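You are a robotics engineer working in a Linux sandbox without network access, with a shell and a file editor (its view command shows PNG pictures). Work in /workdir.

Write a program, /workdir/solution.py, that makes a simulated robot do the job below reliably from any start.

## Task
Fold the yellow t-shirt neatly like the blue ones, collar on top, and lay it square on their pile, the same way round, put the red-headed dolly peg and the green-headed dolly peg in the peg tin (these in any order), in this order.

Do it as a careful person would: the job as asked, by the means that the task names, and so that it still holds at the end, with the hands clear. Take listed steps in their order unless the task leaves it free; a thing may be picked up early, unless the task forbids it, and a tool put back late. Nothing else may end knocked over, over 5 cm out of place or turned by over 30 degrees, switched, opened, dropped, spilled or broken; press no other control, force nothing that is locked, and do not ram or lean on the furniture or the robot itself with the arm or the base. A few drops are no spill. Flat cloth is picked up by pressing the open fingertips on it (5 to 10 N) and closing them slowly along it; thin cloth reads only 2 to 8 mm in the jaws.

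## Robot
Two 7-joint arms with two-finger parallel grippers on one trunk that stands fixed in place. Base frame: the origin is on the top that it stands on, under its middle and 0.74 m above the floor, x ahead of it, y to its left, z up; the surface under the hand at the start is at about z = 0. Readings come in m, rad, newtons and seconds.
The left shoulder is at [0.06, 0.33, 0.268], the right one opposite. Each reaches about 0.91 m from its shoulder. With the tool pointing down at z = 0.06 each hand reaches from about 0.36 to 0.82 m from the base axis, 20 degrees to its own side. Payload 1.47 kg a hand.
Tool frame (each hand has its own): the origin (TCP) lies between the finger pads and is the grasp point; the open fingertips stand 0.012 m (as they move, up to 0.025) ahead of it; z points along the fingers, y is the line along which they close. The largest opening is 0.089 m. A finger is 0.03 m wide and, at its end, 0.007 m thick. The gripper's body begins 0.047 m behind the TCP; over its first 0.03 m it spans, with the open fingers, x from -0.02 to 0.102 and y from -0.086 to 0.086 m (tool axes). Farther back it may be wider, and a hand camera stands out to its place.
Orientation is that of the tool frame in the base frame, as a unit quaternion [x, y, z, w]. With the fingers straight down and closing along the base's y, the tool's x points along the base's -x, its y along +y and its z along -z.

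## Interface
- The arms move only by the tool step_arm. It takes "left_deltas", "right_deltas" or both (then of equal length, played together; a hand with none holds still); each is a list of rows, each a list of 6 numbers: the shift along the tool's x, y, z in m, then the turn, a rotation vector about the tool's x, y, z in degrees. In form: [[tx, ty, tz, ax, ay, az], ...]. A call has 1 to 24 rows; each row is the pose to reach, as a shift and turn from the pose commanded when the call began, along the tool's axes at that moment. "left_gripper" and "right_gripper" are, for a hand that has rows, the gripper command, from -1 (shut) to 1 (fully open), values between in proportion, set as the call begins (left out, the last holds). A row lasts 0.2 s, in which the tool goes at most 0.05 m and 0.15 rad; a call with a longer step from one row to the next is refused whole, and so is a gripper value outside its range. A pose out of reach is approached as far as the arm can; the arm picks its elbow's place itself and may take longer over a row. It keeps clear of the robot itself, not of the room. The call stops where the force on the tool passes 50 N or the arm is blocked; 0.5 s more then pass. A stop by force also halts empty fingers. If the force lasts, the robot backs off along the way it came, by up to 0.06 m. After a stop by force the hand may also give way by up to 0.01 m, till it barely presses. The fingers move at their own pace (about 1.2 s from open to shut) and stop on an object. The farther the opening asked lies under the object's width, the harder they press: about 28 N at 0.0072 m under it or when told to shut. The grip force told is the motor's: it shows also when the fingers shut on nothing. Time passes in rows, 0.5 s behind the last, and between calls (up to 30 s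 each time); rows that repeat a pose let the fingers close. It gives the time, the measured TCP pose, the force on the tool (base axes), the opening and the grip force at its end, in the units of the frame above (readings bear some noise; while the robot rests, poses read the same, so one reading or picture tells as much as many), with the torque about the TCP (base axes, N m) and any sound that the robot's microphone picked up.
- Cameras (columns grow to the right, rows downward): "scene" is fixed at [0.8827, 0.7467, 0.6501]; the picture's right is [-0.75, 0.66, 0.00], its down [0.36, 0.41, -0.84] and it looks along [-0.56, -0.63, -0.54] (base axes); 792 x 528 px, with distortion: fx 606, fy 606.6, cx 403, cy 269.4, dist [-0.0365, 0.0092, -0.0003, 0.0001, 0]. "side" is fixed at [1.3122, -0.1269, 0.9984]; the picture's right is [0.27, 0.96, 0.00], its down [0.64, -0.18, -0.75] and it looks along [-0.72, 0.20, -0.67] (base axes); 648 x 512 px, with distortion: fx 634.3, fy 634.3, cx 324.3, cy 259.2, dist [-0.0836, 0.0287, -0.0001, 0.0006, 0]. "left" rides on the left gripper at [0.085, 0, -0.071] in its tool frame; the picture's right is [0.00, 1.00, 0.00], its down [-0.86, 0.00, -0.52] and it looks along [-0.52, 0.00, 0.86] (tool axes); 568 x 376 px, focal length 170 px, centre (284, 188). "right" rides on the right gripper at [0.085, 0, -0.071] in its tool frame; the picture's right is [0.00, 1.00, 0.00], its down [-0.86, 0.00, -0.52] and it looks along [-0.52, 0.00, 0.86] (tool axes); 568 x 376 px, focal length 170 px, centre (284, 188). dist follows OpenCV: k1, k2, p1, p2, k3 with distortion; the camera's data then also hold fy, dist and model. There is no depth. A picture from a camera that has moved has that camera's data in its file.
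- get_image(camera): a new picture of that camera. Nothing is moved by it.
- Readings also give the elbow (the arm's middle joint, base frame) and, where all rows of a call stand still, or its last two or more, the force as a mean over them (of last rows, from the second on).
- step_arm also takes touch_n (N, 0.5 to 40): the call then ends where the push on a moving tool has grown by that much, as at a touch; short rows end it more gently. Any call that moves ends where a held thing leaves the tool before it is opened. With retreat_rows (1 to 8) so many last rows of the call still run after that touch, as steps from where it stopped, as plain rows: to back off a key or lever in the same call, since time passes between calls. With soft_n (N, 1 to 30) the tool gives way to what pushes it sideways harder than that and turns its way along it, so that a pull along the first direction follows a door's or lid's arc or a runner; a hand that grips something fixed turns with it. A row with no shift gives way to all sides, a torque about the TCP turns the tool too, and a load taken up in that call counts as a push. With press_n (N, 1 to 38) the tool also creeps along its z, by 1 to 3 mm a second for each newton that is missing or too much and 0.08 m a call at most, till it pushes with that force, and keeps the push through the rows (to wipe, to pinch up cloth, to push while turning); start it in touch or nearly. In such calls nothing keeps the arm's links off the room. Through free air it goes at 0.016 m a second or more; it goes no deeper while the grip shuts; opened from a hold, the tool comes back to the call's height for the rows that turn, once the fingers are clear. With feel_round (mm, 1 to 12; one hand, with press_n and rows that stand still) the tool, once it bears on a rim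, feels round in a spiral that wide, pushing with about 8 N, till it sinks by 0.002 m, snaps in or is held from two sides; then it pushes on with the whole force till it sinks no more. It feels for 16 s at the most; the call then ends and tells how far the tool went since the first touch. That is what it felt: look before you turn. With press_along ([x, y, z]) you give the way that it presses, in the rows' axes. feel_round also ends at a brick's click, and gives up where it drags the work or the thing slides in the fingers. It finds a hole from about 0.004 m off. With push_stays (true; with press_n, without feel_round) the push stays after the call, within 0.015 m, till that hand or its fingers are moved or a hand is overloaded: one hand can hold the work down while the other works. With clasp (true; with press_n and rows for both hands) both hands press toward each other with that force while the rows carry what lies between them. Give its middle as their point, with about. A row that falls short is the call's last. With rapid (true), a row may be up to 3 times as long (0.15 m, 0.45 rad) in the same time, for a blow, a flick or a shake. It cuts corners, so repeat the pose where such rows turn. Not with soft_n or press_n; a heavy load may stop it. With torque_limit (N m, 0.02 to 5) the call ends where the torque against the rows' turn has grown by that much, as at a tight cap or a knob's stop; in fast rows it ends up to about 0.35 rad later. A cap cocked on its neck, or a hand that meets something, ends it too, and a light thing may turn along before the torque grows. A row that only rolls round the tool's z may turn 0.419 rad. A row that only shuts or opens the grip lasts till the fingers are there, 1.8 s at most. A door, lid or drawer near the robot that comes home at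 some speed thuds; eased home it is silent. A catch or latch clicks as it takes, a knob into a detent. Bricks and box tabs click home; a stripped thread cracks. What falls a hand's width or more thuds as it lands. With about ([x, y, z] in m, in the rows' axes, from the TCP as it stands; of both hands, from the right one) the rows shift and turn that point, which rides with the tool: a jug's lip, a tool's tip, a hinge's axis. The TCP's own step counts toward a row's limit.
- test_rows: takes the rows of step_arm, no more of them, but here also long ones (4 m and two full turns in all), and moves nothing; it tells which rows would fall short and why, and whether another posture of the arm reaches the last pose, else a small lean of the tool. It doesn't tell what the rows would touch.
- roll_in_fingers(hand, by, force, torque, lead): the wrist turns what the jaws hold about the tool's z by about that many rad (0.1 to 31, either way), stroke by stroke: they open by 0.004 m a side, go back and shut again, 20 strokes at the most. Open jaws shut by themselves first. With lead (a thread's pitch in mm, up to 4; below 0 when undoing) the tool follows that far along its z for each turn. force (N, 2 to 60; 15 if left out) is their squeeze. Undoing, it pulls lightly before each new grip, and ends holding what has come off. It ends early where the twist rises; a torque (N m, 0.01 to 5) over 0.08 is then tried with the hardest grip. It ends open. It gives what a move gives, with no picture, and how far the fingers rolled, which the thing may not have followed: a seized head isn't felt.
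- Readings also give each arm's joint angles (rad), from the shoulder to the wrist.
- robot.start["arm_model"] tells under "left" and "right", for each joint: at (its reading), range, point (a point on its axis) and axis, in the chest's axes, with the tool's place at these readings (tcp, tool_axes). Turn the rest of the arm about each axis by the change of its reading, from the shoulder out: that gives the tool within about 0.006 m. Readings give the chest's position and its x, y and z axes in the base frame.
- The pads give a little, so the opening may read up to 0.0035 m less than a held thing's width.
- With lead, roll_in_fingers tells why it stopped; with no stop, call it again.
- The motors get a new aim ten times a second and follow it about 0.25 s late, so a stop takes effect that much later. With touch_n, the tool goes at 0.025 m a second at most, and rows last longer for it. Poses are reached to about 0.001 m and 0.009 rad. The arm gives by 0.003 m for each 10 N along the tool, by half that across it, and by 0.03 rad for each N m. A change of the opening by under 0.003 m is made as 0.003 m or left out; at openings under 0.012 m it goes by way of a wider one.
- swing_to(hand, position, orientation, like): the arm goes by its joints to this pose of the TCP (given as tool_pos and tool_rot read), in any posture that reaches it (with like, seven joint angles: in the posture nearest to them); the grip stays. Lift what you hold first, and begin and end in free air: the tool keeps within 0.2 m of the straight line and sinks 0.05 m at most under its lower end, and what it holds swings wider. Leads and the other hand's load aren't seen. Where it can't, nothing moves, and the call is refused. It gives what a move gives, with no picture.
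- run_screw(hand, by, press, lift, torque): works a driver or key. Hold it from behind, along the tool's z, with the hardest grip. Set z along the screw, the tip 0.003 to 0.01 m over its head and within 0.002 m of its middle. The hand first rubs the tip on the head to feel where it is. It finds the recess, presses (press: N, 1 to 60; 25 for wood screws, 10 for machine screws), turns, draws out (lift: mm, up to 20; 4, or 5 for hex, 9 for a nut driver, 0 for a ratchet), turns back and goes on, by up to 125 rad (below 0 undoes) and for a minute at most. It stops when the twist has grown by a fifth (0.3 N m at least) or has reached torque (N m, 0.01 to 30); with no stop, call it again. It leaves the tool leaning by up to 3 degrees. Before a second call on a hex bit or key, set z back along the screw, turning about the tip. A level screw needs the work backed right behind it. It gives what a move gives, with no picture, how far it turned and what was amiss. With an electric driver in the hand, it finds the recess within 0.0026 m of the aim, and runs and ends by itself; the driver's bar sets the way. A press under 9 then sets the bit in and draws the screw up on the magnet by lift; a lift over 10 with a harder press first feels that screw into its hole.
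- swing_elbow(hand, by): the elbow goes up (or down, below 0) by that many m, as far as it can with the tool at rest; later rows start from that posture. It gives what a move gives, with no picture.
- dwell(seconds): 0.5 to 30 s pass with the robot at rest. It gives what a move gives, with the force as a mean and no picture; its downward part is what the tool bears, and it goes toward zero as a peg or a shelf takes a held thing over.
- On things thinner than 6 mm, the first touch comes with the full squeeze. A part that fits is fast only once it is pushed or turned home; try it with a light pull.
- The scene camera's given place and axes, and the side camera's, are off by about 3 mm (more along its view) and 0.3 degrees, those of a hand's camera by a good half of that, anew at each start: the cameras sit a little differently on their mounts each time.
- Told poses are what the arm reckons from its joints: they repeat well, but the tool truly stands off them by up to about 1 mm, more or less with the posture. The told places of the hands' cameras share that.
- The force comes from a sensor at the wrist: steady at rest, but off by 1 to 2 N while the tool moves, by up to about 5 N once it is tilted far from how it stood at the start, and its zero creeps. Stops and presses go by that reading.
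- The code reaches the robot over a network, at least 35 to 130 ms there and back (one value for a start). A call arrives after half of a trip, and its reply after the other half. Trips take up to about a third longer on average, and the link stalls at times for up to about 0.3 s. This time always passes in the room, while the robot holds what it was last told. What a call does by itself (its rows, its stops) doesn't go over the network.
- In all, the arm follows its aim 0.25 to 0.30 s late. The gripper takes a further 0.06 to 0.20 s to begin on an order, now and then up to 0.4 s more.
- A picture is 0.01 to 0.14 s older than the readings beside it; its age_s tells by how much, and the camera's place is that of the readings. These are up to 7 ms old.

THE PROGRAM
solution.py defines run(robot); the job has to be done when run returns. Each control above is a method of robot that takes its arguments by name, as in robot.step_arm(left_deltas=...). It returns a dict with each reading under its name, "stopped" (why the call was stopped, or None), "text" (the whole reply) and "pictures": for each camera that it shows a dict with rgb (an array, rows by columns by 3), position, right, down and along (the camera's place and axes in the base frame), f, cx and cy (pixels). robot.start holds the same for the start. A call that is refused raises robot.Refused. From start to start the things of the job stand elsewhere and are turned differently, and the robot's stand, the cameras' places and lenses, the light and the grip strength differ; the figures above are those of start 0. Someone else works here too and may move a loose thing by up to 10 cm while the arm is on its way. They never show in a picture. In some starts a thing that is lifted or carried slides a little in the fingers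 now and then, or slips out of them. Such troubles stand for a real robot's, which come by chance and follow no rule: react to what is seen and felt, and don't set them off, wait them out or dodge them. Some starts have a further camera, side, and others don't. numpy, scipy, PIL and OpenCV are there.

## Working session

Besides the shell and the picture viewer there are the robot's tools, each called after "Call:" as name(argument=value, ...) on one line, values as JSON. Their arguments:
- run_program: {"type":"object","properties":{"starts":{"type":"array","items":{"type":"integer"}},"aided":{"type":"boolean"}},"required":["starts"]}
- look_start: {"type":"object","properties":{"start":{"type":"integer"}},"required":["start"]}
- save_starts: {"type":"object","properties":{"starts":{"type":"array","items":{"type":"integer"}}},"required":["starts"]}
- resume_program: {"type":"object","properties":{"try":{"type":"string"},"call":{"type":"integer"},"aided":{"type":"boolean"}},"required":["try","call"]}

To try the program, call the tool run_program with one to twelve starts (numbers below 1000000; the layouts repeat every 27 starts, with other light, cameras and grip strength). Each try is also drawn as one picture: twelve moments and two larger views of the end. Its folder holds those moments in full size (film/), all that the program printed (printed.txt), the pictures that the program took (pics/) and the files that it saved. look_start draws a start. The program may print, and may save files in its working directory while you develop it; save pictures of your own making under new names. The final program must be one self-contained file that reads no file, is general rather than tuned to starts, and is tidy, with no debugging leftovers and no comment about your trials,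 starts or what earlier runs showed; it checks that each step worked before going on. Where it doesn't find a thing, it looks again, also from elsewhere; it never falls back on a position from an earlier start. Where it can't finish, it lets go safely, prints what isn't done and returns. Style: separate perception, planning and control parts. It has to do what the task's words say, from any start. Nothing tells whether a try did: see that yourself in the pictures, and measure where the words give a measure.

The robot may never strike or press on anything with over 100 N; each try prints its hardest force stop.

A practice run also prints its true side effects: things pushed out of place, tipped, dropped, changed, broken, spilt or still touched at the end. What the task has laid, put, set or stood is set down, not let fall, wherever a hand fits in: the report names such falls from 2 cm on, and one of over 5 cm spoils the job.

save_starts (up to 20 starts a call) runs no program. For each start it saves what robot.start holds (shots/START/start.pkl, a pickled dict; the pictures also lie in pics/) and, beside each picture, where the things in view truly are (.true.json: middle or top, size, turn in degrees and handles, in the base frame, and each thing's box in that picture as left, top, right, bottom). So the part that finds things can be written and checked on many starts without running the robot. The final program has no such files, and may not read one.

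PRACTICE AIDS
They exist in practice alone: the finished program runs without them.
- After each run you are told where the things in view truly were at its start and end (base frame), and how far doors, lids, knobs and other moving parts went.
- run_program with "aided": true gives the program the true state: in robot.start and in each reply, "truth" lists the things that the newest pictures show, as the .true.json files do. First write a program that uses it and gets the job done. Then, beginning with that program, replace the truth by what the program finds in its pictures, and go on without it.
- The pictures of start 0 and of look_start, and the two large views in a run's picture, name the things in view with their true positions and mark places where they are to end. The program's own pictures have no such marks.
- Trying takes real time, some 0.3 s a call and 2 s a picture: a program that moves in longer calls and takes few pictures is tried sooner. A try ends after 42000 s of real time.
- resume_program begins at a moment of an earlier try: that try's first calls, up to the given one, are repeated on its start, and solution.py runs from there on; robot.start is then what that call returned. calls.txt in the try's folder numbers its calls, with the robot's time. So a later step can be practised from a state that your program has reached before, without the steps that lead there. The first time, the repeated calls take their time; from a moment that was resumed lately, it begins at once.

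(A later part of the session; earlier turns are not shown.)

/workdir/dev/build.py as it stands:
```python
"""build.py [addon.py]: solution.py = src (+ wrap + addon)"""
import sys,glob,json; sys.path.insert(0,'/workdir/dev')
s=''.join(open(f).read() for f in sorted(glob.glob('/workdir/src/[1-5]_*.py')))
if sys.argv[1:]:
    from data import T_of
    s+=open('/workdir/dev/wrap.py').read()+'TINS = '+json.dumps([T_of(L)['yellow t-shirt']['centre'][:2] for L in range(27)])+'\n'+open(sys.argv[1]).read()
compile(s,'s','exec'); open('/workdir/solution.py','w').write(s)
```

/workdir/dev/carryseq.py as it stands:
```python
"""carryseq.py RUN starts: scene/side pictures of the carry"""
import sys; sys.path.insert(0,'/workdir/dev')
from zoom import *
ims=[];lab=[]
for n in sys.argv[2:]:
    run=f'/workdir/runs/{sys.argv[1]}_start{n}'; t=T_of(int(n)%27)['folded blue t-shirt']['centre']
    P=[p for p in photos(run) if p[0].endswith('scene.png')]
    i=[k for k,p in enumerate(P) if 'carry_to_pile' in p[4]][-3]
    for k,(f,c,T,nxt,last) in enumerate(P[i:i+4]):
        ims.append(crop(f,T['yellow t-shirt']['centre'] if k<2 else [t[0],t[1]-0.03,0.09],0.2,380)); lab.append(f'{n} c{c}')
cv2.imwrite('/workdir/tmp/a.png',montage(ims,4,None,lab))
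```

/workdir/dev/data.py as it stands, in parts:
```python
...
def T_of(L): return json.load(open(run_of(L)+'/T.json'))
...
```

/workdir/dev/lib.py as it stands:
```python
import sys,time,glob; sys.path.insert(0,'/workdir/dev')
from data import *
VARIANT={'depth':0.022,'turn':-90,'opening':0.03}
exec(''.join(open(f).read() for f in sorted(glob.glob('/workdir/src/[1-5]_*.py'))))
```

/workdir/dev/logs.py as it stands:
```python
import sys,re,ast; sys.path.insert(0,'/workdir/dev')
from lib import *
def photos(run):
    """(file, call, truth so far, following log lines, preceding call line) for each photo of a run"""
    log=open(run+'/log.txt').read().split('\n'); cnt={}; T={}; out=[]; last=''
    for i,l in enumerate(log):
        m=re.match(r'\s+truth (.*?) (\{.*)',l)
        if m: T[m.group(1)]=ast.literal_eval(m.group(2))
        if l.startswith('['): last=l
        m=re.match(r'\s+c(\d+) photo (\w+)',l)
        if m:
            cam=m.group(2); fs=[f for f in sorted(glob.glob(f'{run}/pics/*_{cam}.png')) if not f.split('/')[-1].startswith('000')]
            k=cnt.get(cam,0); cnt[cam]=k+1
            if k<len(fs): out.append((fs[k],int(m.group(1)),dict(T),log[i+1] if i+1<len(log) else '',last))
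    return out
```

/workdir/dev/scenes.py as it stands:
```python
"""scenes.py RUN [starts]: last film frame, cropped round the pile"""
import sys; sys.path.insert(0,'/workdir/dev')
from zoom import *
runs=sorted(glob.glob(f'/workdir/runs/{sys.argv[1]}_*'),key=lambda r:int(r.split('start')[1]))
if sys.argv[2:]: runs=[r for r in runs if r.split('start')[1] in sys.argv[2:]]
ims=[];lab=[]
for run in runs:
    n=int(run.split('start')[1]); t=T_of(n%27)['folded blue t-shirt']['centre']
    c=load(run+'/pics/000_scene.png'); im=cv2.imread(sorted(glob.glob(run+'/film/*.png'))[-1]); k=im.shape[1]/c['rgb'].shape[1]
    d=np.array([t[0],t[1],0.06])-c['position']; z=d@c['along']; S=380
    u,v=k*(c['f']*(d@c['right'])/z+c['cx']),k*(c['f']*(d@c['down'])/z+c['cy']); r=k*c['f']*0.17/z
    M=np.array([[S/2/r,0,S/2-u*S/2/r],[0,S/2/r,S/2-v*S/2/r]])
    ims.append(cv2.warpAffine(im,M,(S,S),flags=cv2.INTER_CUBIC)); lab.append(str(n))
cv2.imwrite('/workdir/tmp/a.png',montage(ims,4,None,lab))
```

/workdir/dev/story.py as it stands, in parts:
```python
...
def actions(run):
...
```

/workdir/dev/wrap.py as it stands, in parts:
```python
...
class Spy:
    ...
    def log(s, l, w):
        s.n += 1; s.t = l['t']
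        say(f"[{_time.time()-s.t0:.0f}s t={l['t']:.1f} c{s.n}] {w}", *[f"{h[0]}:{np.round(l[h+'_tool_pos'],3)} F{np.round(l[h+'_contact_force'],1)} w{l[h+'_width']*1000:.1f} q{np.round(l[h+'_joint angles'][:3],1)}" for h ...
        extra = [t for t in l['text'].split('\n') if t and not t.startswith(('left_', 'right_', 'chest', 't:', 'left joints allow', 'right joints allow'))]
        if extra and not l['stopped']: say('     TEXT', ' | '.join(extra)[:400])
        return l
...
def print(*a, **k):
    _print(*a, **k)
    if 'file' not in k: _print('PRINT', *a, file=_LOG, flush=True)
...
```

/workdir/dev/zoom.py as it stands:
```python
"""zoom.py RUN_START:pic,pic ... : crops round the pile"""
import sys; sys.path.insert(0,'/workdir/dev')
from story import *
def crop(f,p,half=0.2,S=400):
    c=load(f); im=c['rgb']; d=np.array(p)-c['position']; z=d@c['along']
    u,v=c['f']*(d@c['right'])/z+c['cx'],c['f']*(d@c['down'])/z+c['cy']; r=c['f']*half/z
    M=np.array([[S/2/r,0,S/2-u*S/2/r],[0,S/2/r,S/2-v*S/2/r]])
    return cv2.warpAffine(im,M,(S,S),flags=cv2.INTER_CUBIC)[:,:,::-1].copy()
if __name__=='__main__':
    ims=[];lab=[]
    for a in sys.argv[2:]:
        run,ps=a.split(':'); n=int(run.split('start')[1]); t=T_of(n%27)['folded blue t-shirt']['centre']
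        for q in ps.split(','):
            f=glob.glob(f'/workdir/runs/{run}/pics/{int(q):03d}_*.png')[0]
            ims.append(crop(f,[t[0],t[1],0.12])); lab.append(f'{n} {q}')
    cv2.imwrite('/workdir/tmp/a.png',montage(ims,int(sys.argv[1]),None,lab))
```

View /workdir/tmp/a.png

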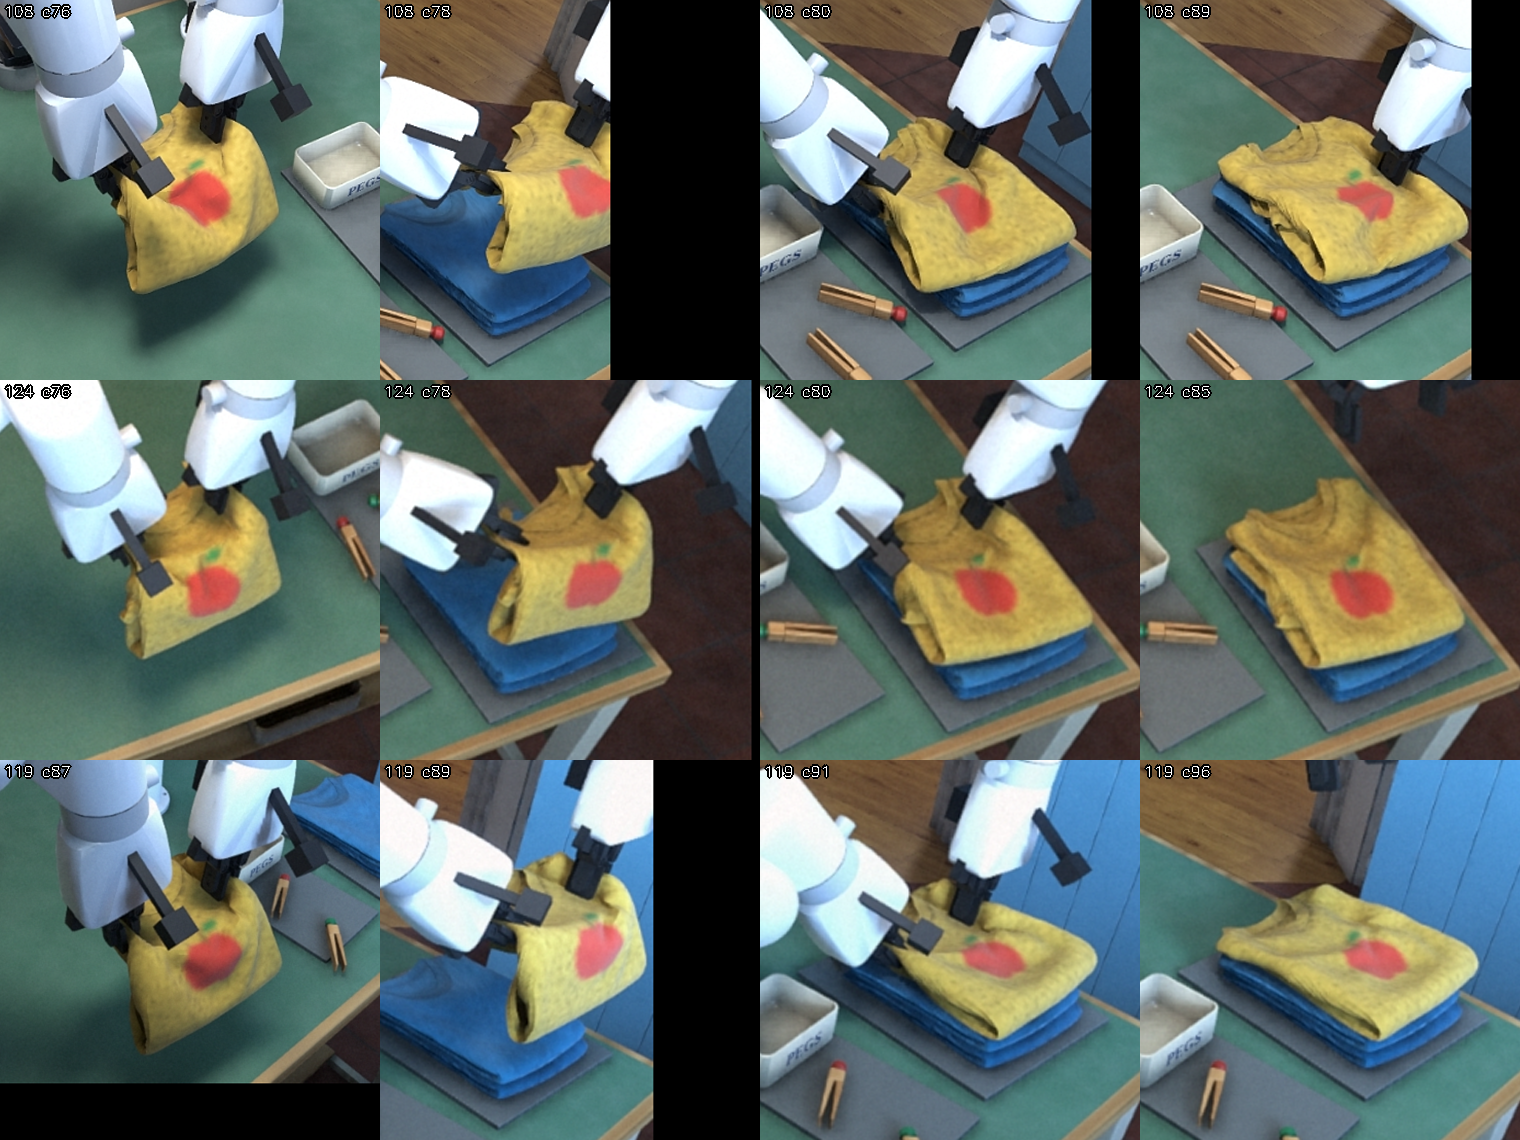

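```bash
cd /workdir; f() { sed 's/ r:\[.*\] w[0-9.]* q\[[^]]*\]//; s/ q\[[^]]*\]//; s/do_pegs\///' | cut -c1-150; }; grep -B26 -A12 "PRINT A try" runs/022_start109/log.txt | f; echo; grep -B7 -A10 "PRINT A try" runs/022_start127/log.txt | f; python3 - <<'E'
import sys; sys.path.insert(0,'/workdir/dev')
from story import *
for run in sorted(glob.glob('runs/022_*')): print(run[9:],' '.join(a[:9] for a,c,_ in actions(run)))
E
```

```text
     truth green-headed dolly peg {'centre': [0.439, 0.175, 0.083], 'yaw': -93.0, 'tilt': 0}
   c118 photo left
       find_held_head  -0.034903962751130745 cpu 0.02
       find_tin  (0.451 0.170 a88 L0.125 W0.085) cpu 0.04
[5851s t=205.1 c119] stow_peg/set_peg_down l:[0.439 0.174 0.052] F[-0.2  0.   0. ] w16.1 stopped in row 3 (left hand): the force on the tool changed b
[5863s t=207.5 c120] stow_peg/set_peg_down/release l:[0.44  0.174 0.143] F[-0.1  0.1  0.1] w25.2 
[5870s t=209.1 c121] look_into_tin/search/look_from l:[0.49  0.174 0.273] F[-0.1 -0.4  0.1] w88.8 
     truth red-headed dolly peg {'centre': [0.466, 0.173, 0.02], 'yaw': -92.0, 'tilt': 0}
     truth green-headed dolly peg {'centre': [0.439, 0.175, 0.02], 'yaw': -92.0, 'tilt': 0}
   c122 photo left
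       find_tin  (0.450 0.175 a88 L0.125 W0.085) cpu 0.48
       heads_in_tin  {'red': [0.465, 0.136]} cpu 0.02
   c123 photo left
       find_peg green None cpu 0.05
[5879s t=210.8 c124] stow_peg/search/look_from l:[0.413 0.3   0.359] F[0.1 0.  0.3] w88.8 
   c125 photo left
       find_peg green None cpu 0.06
[5886s t=212.8 c126] stow_peg/search/look_from l:[0.265 0.42  0.361] F[-0.2 -0.1  0.1] w88.8 
   c127 photo left
       find_peg green None cpu 0.06
[5895s t=215.1 c128] stow_peg/search/look_from l:[0.512 0.15  0.358] F[ 0.1 -0.3  0.1] w88.8 
   c129 photo left
       find_peg green None cpu 0.07
[5900s t=216.2 c130] stow_peg/search/look_from l:[0.314 0.1   0.36 ] F[-0.2 -0.8  0.2] w88.8 
   c131 photo left
       find_peg green None cpu 0.04
PRINT A try with the green peg failed: the green peg cannot be found
[5914s t=219.8 c132] let_go/release l:[0.315 0.099 0.449] F[-0.1 -0.1  0. ] w35.3 
[5920s t=220.9 c133] look_into_tin/search/look_from l:[0.49  0.175 0.274] F[ 0.  -0.6  0.1] w88.8 
   c134 photo left
       find_tin  (0.450 0.175 a88 L0.125 W0.085) cpu 0.43
       heads_in_tin  {'red': [0.466, 0.137], 'green': [0.438, 0.139]} cpu 0.02
PRINT Done: the yellow shirt lies folded on the pile, and both pegs are in the tin.

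   c111 photo left
       find_peg green (0.621 0.108 a-3 L0.090 W0.016) cpu 0.04
[5843s t=190.7 c112] stow_peg/pick_peg l:[0.621 0.109 0.059] F[-0.6 -0.2 -0.5] w28.5 
[5853s t=193.0 c113] stow_peg/pick_peg l:[0.621 0.108 0.025] F[-0.6 -0.3  0.7] w28.5 stopped in row 1 (left hand): the force on the tool changed by as
[5860s t=194.3 c114] stow_peg/pick_peg l:[0.621 0.108 0.026] F[-0.1 -0.4  0.1] w15.9 
[5866s t=195.6 c115] stow_peg/pick_peg/carry_peg l:[0.62  0.109 0.148] F[-0.3 -0.1 -0.7] w15.9 
[5874s t=196.8 c116] stow_peg/hover_peg/carry_peg l:[0.569 0.134 0.148] F[-0.4 -0.3 -0.3] w0.0 stopped in row 4 (left hand): the held thing left the t
PRINT A try with the green peg failed: stopped in row 4 (left hand): the held thing left the tool; the commanded pose is now the measured one
[5882s t=199.2 c117] let_go/release l:[0.568 0.134 0.238] F[-0.2 -0.5  0.2] w34.8 
[5887s t=200.7 c118] look_into_tin/search/look_from l:[0.482 0.202 0.273] F[-0.1 -0.7 -0.1] w88.8 
     truth green-headed dolly peg {'centre': [0.587, 0.088, 0.008], 'yaw': 5.0, 'tilt': 90}
   c119 photo left
       find_tin  (0.441 0.202 a90 L0.125 W0.085) cpu 0.44
       heads_in_tin  {'red': [0.454, 0.163]} cpu 0.02
   c120 photo left
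       find_peg green (0.587 0.087 a5 L0.090 W0.016) cpu 0.09
[5898s t=202.9 c121] stow_peg/pick_peg l:[0.587 0.088 0.119] F[-0.1 -0.2 -0.5] w28.1 
   c122 photo left
start108 stretch_b lay_by_he fold fold fold_in_h spin bring_to_ tug do_pegs
start109 stretch_b lay_by_he fold fold fold_in_h spin bring_to_ do_pegs
start111 drag_heap stretch_b lay_by_he fold fold fold_in_h spin bring_to_ do_pegs
start112 stretch_b lay_by_he fold fold fold_in_h spin bring_to_ do_pegs
start118 stretch_b lay_by_he fold fold fold_in_h spin bring_to_ do_pegs
start119 drag_heap stretch_b lay_by_he fold fold fold_in_h spin bring_to_ do_pegs
start120 stretch_b lay_by_he fold fold fold_in_h spin bring_to_ do_pegs
start122 stretch_b lay_by_he fold fold fold_in_h spin bring_to_ do_pegs
start124 stretch_b lay_by_he fold fold fold_in_h spin bring_to_ do_pegs
start127 stretch_b lay_by_he fold fold fold_in_h spin bring_to_ do_pegs
start129 stretch_b lay_by_he fold fold fold_in_h spin bring_to_ bring_to_ do_pegs
start134 stretch_b lay_by_he fold fold fold_in_h spin bring_to_ do_pegs
```

```bash
cd /workdir && cat dev/a_carry.py; ls runs | tail -40 | tr '\n' ' '; grep -n "c6[6-9]\]\|c6[6-9] \|c7[01]\]" runs/022_start124/log.txt | cut -c1-140; sed -n 78,92p runs/022_start124/calls.txt | cut -c1-120; python3 - <<'E'
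import sys; sys.path.insert(0,'/workdir/dev')
from logs import *
for run in sorted(glob.glob('runs/022_*')):
    t=T_of(int(run.split('start')[1])%27)['peg tin']; L=open(run+'/log.txt').read()
    tin=[np.array(m,float) for m in re.findall(r'look_into_tin.*?find_tin  \((\S+) (\S+) a',L,re.S)][:2]
    down=[np.array(m.split(),float) for m in re.findall(r'stow_peg/set_peg_down l:\[([^\]]*)\]',L)]
    pegs=re.findall(r"truth (\w+)-headed dolly peg \{'centre': \[(\S+), (\S+), 0.02\]",L)
    print(run[9:],'tin err',[((q-t['centre'][:2])*1000).round().tolist() for q in tin],'down',[((q-[*t['centre'][:2],0])*1000).round().tolist() for q in down],'pegs',[(c[0],round((float(x)-t['centre'][0])*1000)) for c,x,y in pegs])
E
```

```text
def snap(r, *cams):
    for c in cams: r.get_image(camera=c)
_snap_after('carry_cloth', ('scene', 'side'))
_snap_after('pinch', ('scene', 'side'))
def run(robot):
    r = Spy(robot); job = Job(r); arms = job.arms
    pile = Box(np.array([0.519, 0.514]), direction(3), 0.224, 0.186); job.cloth_place = np.array([0.42, 0.02]); job.table_end = 0.7
    job.pile = Box(pile.at(-0.022, 0.018), pile.axis, 0.224, 0.186)
    cloth = job.look_at_cloth(); packet = find_packet(cloth)
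    job.look_from({})
    job.carry_to_pile(Carry(cloth, packet)); job.cloth = None
    job.pile = pile
    old = job.is_centred
    def is_centred(cloth):
        say('misfit', misfit(cloth, find_packet(cloth), pile)); return old(cloth)
    say(job.achieve(is_centred, job.tug, 2))
017_start77 017_start78 018_start54 019_start54 020_start101 020_start103 020_start105 020_start106 020_start81 020_start86 020_start90 020_start92 020_start96 020_start97 020_start98 020_start99 021_start110 021_start111 021_start114 021_start115 021_start116 021_start117 021_start119 021_start121 021_start122 021_start124 021_start126 021_start131 022_start108 022_start109 022_start111 022_start112 022_start118 022_start119 022_start120 022_start122 022_start124 022_start127 022_start129 022_start134 98:[4458s t=129.0 c66] look_at_cloth/search/look_from l:[0.35 0.34 0.27] F[-0.3 -0.3 -0.1] w88.9 q[-0.  -0.6 -0. ] r:[0.381 0.04  0.274] F[ 
100:   c67 photo right
102:[4463s t=130.4 c68] bring_to_pile/look_at_pile/search/look_from l:[0.386 0.558 0.273] F[-0.5 -0.1 -0.3] w88.9 q[-0.1 -0.6 -0.5] r:[ 0.35
103:   c69 photo left
105:[4468s t=131.9 c70] bring_to_pile/look_from l:[0.35  0.3   0.269] F[-0.3  0.2 -0.2] w88.9 q[ 0.  -0.7  0.1] r:[ 0.351 -0.2    0.269] F[ 
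107:[4491s t=134.3 c71] bring_to_pile/carry_to_pile/pinch_edges/press l:[0.352 0.102 0.035] F[-0.3  0.   0.4] w46.0 q[0.2 0.  0.4] r:[ 0.379
78 145.4 s get_image
79 147.8 s step_arm
80 147.9 s get_image
81 149.1 s step_arm
82 151.1 s step_arm
83 154.2 s step_arm
84 154.2 s get_image
85 154.5 s get_image
86 157.2 s step_arm
87 159.1 s step_arm
88 161.1 s step_arm
89 163.1 s step_arm
90 165.6 s step_arm
91 165.7 s get_image
92 165.8 s get_image
start108 tin err [[-1.0, -1.0], [2.0, -1.0]] down [[10.0, -11.0, 38.0], [-8.0, -1.0, 53.0]] pegs [('r', 10), ('r', 12), ('g', -8)]
start109 tin err [[-1.0, -1.0], [-1.0, -1.0]] down [[10.0, -3.0, 38.0], [-12.0, -2.0, 52.0]] pegs [('r', 10), ('r', 15), ('g', -12)]
start111 tin err [[-1.0, 0.0], [-1.0, 0.0]] down [[10.0, -6.0, 38.0], [-13.0, -10.0, 52.0]] pegs [('r', 10), ('r', 14), ('g', -14)]
start112 tin err [[0.0, 0.0], [0.0, 0.0]] down [[11.0, -9.0, 39.0], [-10.0, 1.0, 53.0]] pegs [('r', 10), ('r', 16), ('g', -11)]
start118 tin err [[0.0, -4.0], [0.0, -4.0]] down [[11.0, -5.0, 38.0], [-10.0, -11.0, 52.0]] pegs [('r', 11), ('r', 16), ('g', -12)]
start119 tin err [[-2.0, -3.0], [-2.0, -3.0]] down [[10.0, -12.0, 37.0], [-12.0, -13.0, 68.0], [-12.0, -1.0, 53.0]] pegs [('r', 10), ('r', 15), ('g', -12)]
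start120 tin err [[2.0, 3.0], [2.0, 3.0]] down [[13.0, -5.0, 38.0], [-9.0, 1.0, 45.0]] pegs [('r', 16), ('r', 20), ('g', -8)]
start122 tin err [[1.0, 0.0], [1.0, 0.0]] down [[12.0, -4.0, 37.0], [-10.0, 1.0, 45.0]] pegs [('r', 14), ('r', 19), ('g', -9)]
start124 tin err [[2.0, 0.0], [2.0, 0.0]] down [[14.0, -7.0, 38.0], [-9.0, -3.0, 45.0]] pegs [('r', 16), ('r', 22), ('g', -8)]
start127 tin err [[-1.0, -3.0], [-1.0, -3.0]] down [[10.0, -4.0, 38.0], [-13.0, -5.0, 52.0]] pegs [('r', 10), ('r', 14), ('g', -13)]
start129 tin err [[2.0, 1.0], [5.0, 1.0]] down [[13.0, -9.0, 38.0], [-5.0, -9.0, 53.0]] pegs [('r', 13), ('r', 14), ('r', 16), ('g', -5)]
start134 tin err [[3.0, -2.0], [3.0, -2.0]] down [[14.0, -8.0, 38.0], [-7.0, -5.0, 53.0]] pegs [('r', 15), ('r', 19), ('g', -8)]
```

```bash
cd /workdir && cp -r src src_022 && python3 dev/build.py && wc -l solution.py src/*
```

```text
  1340 solution.py
   101 src/1_geometry.py
   320 src/2_perception.py
   356 src/3_planning.py
   178 src/4_control.py
   385 src/5_job.py
  2680 total
```

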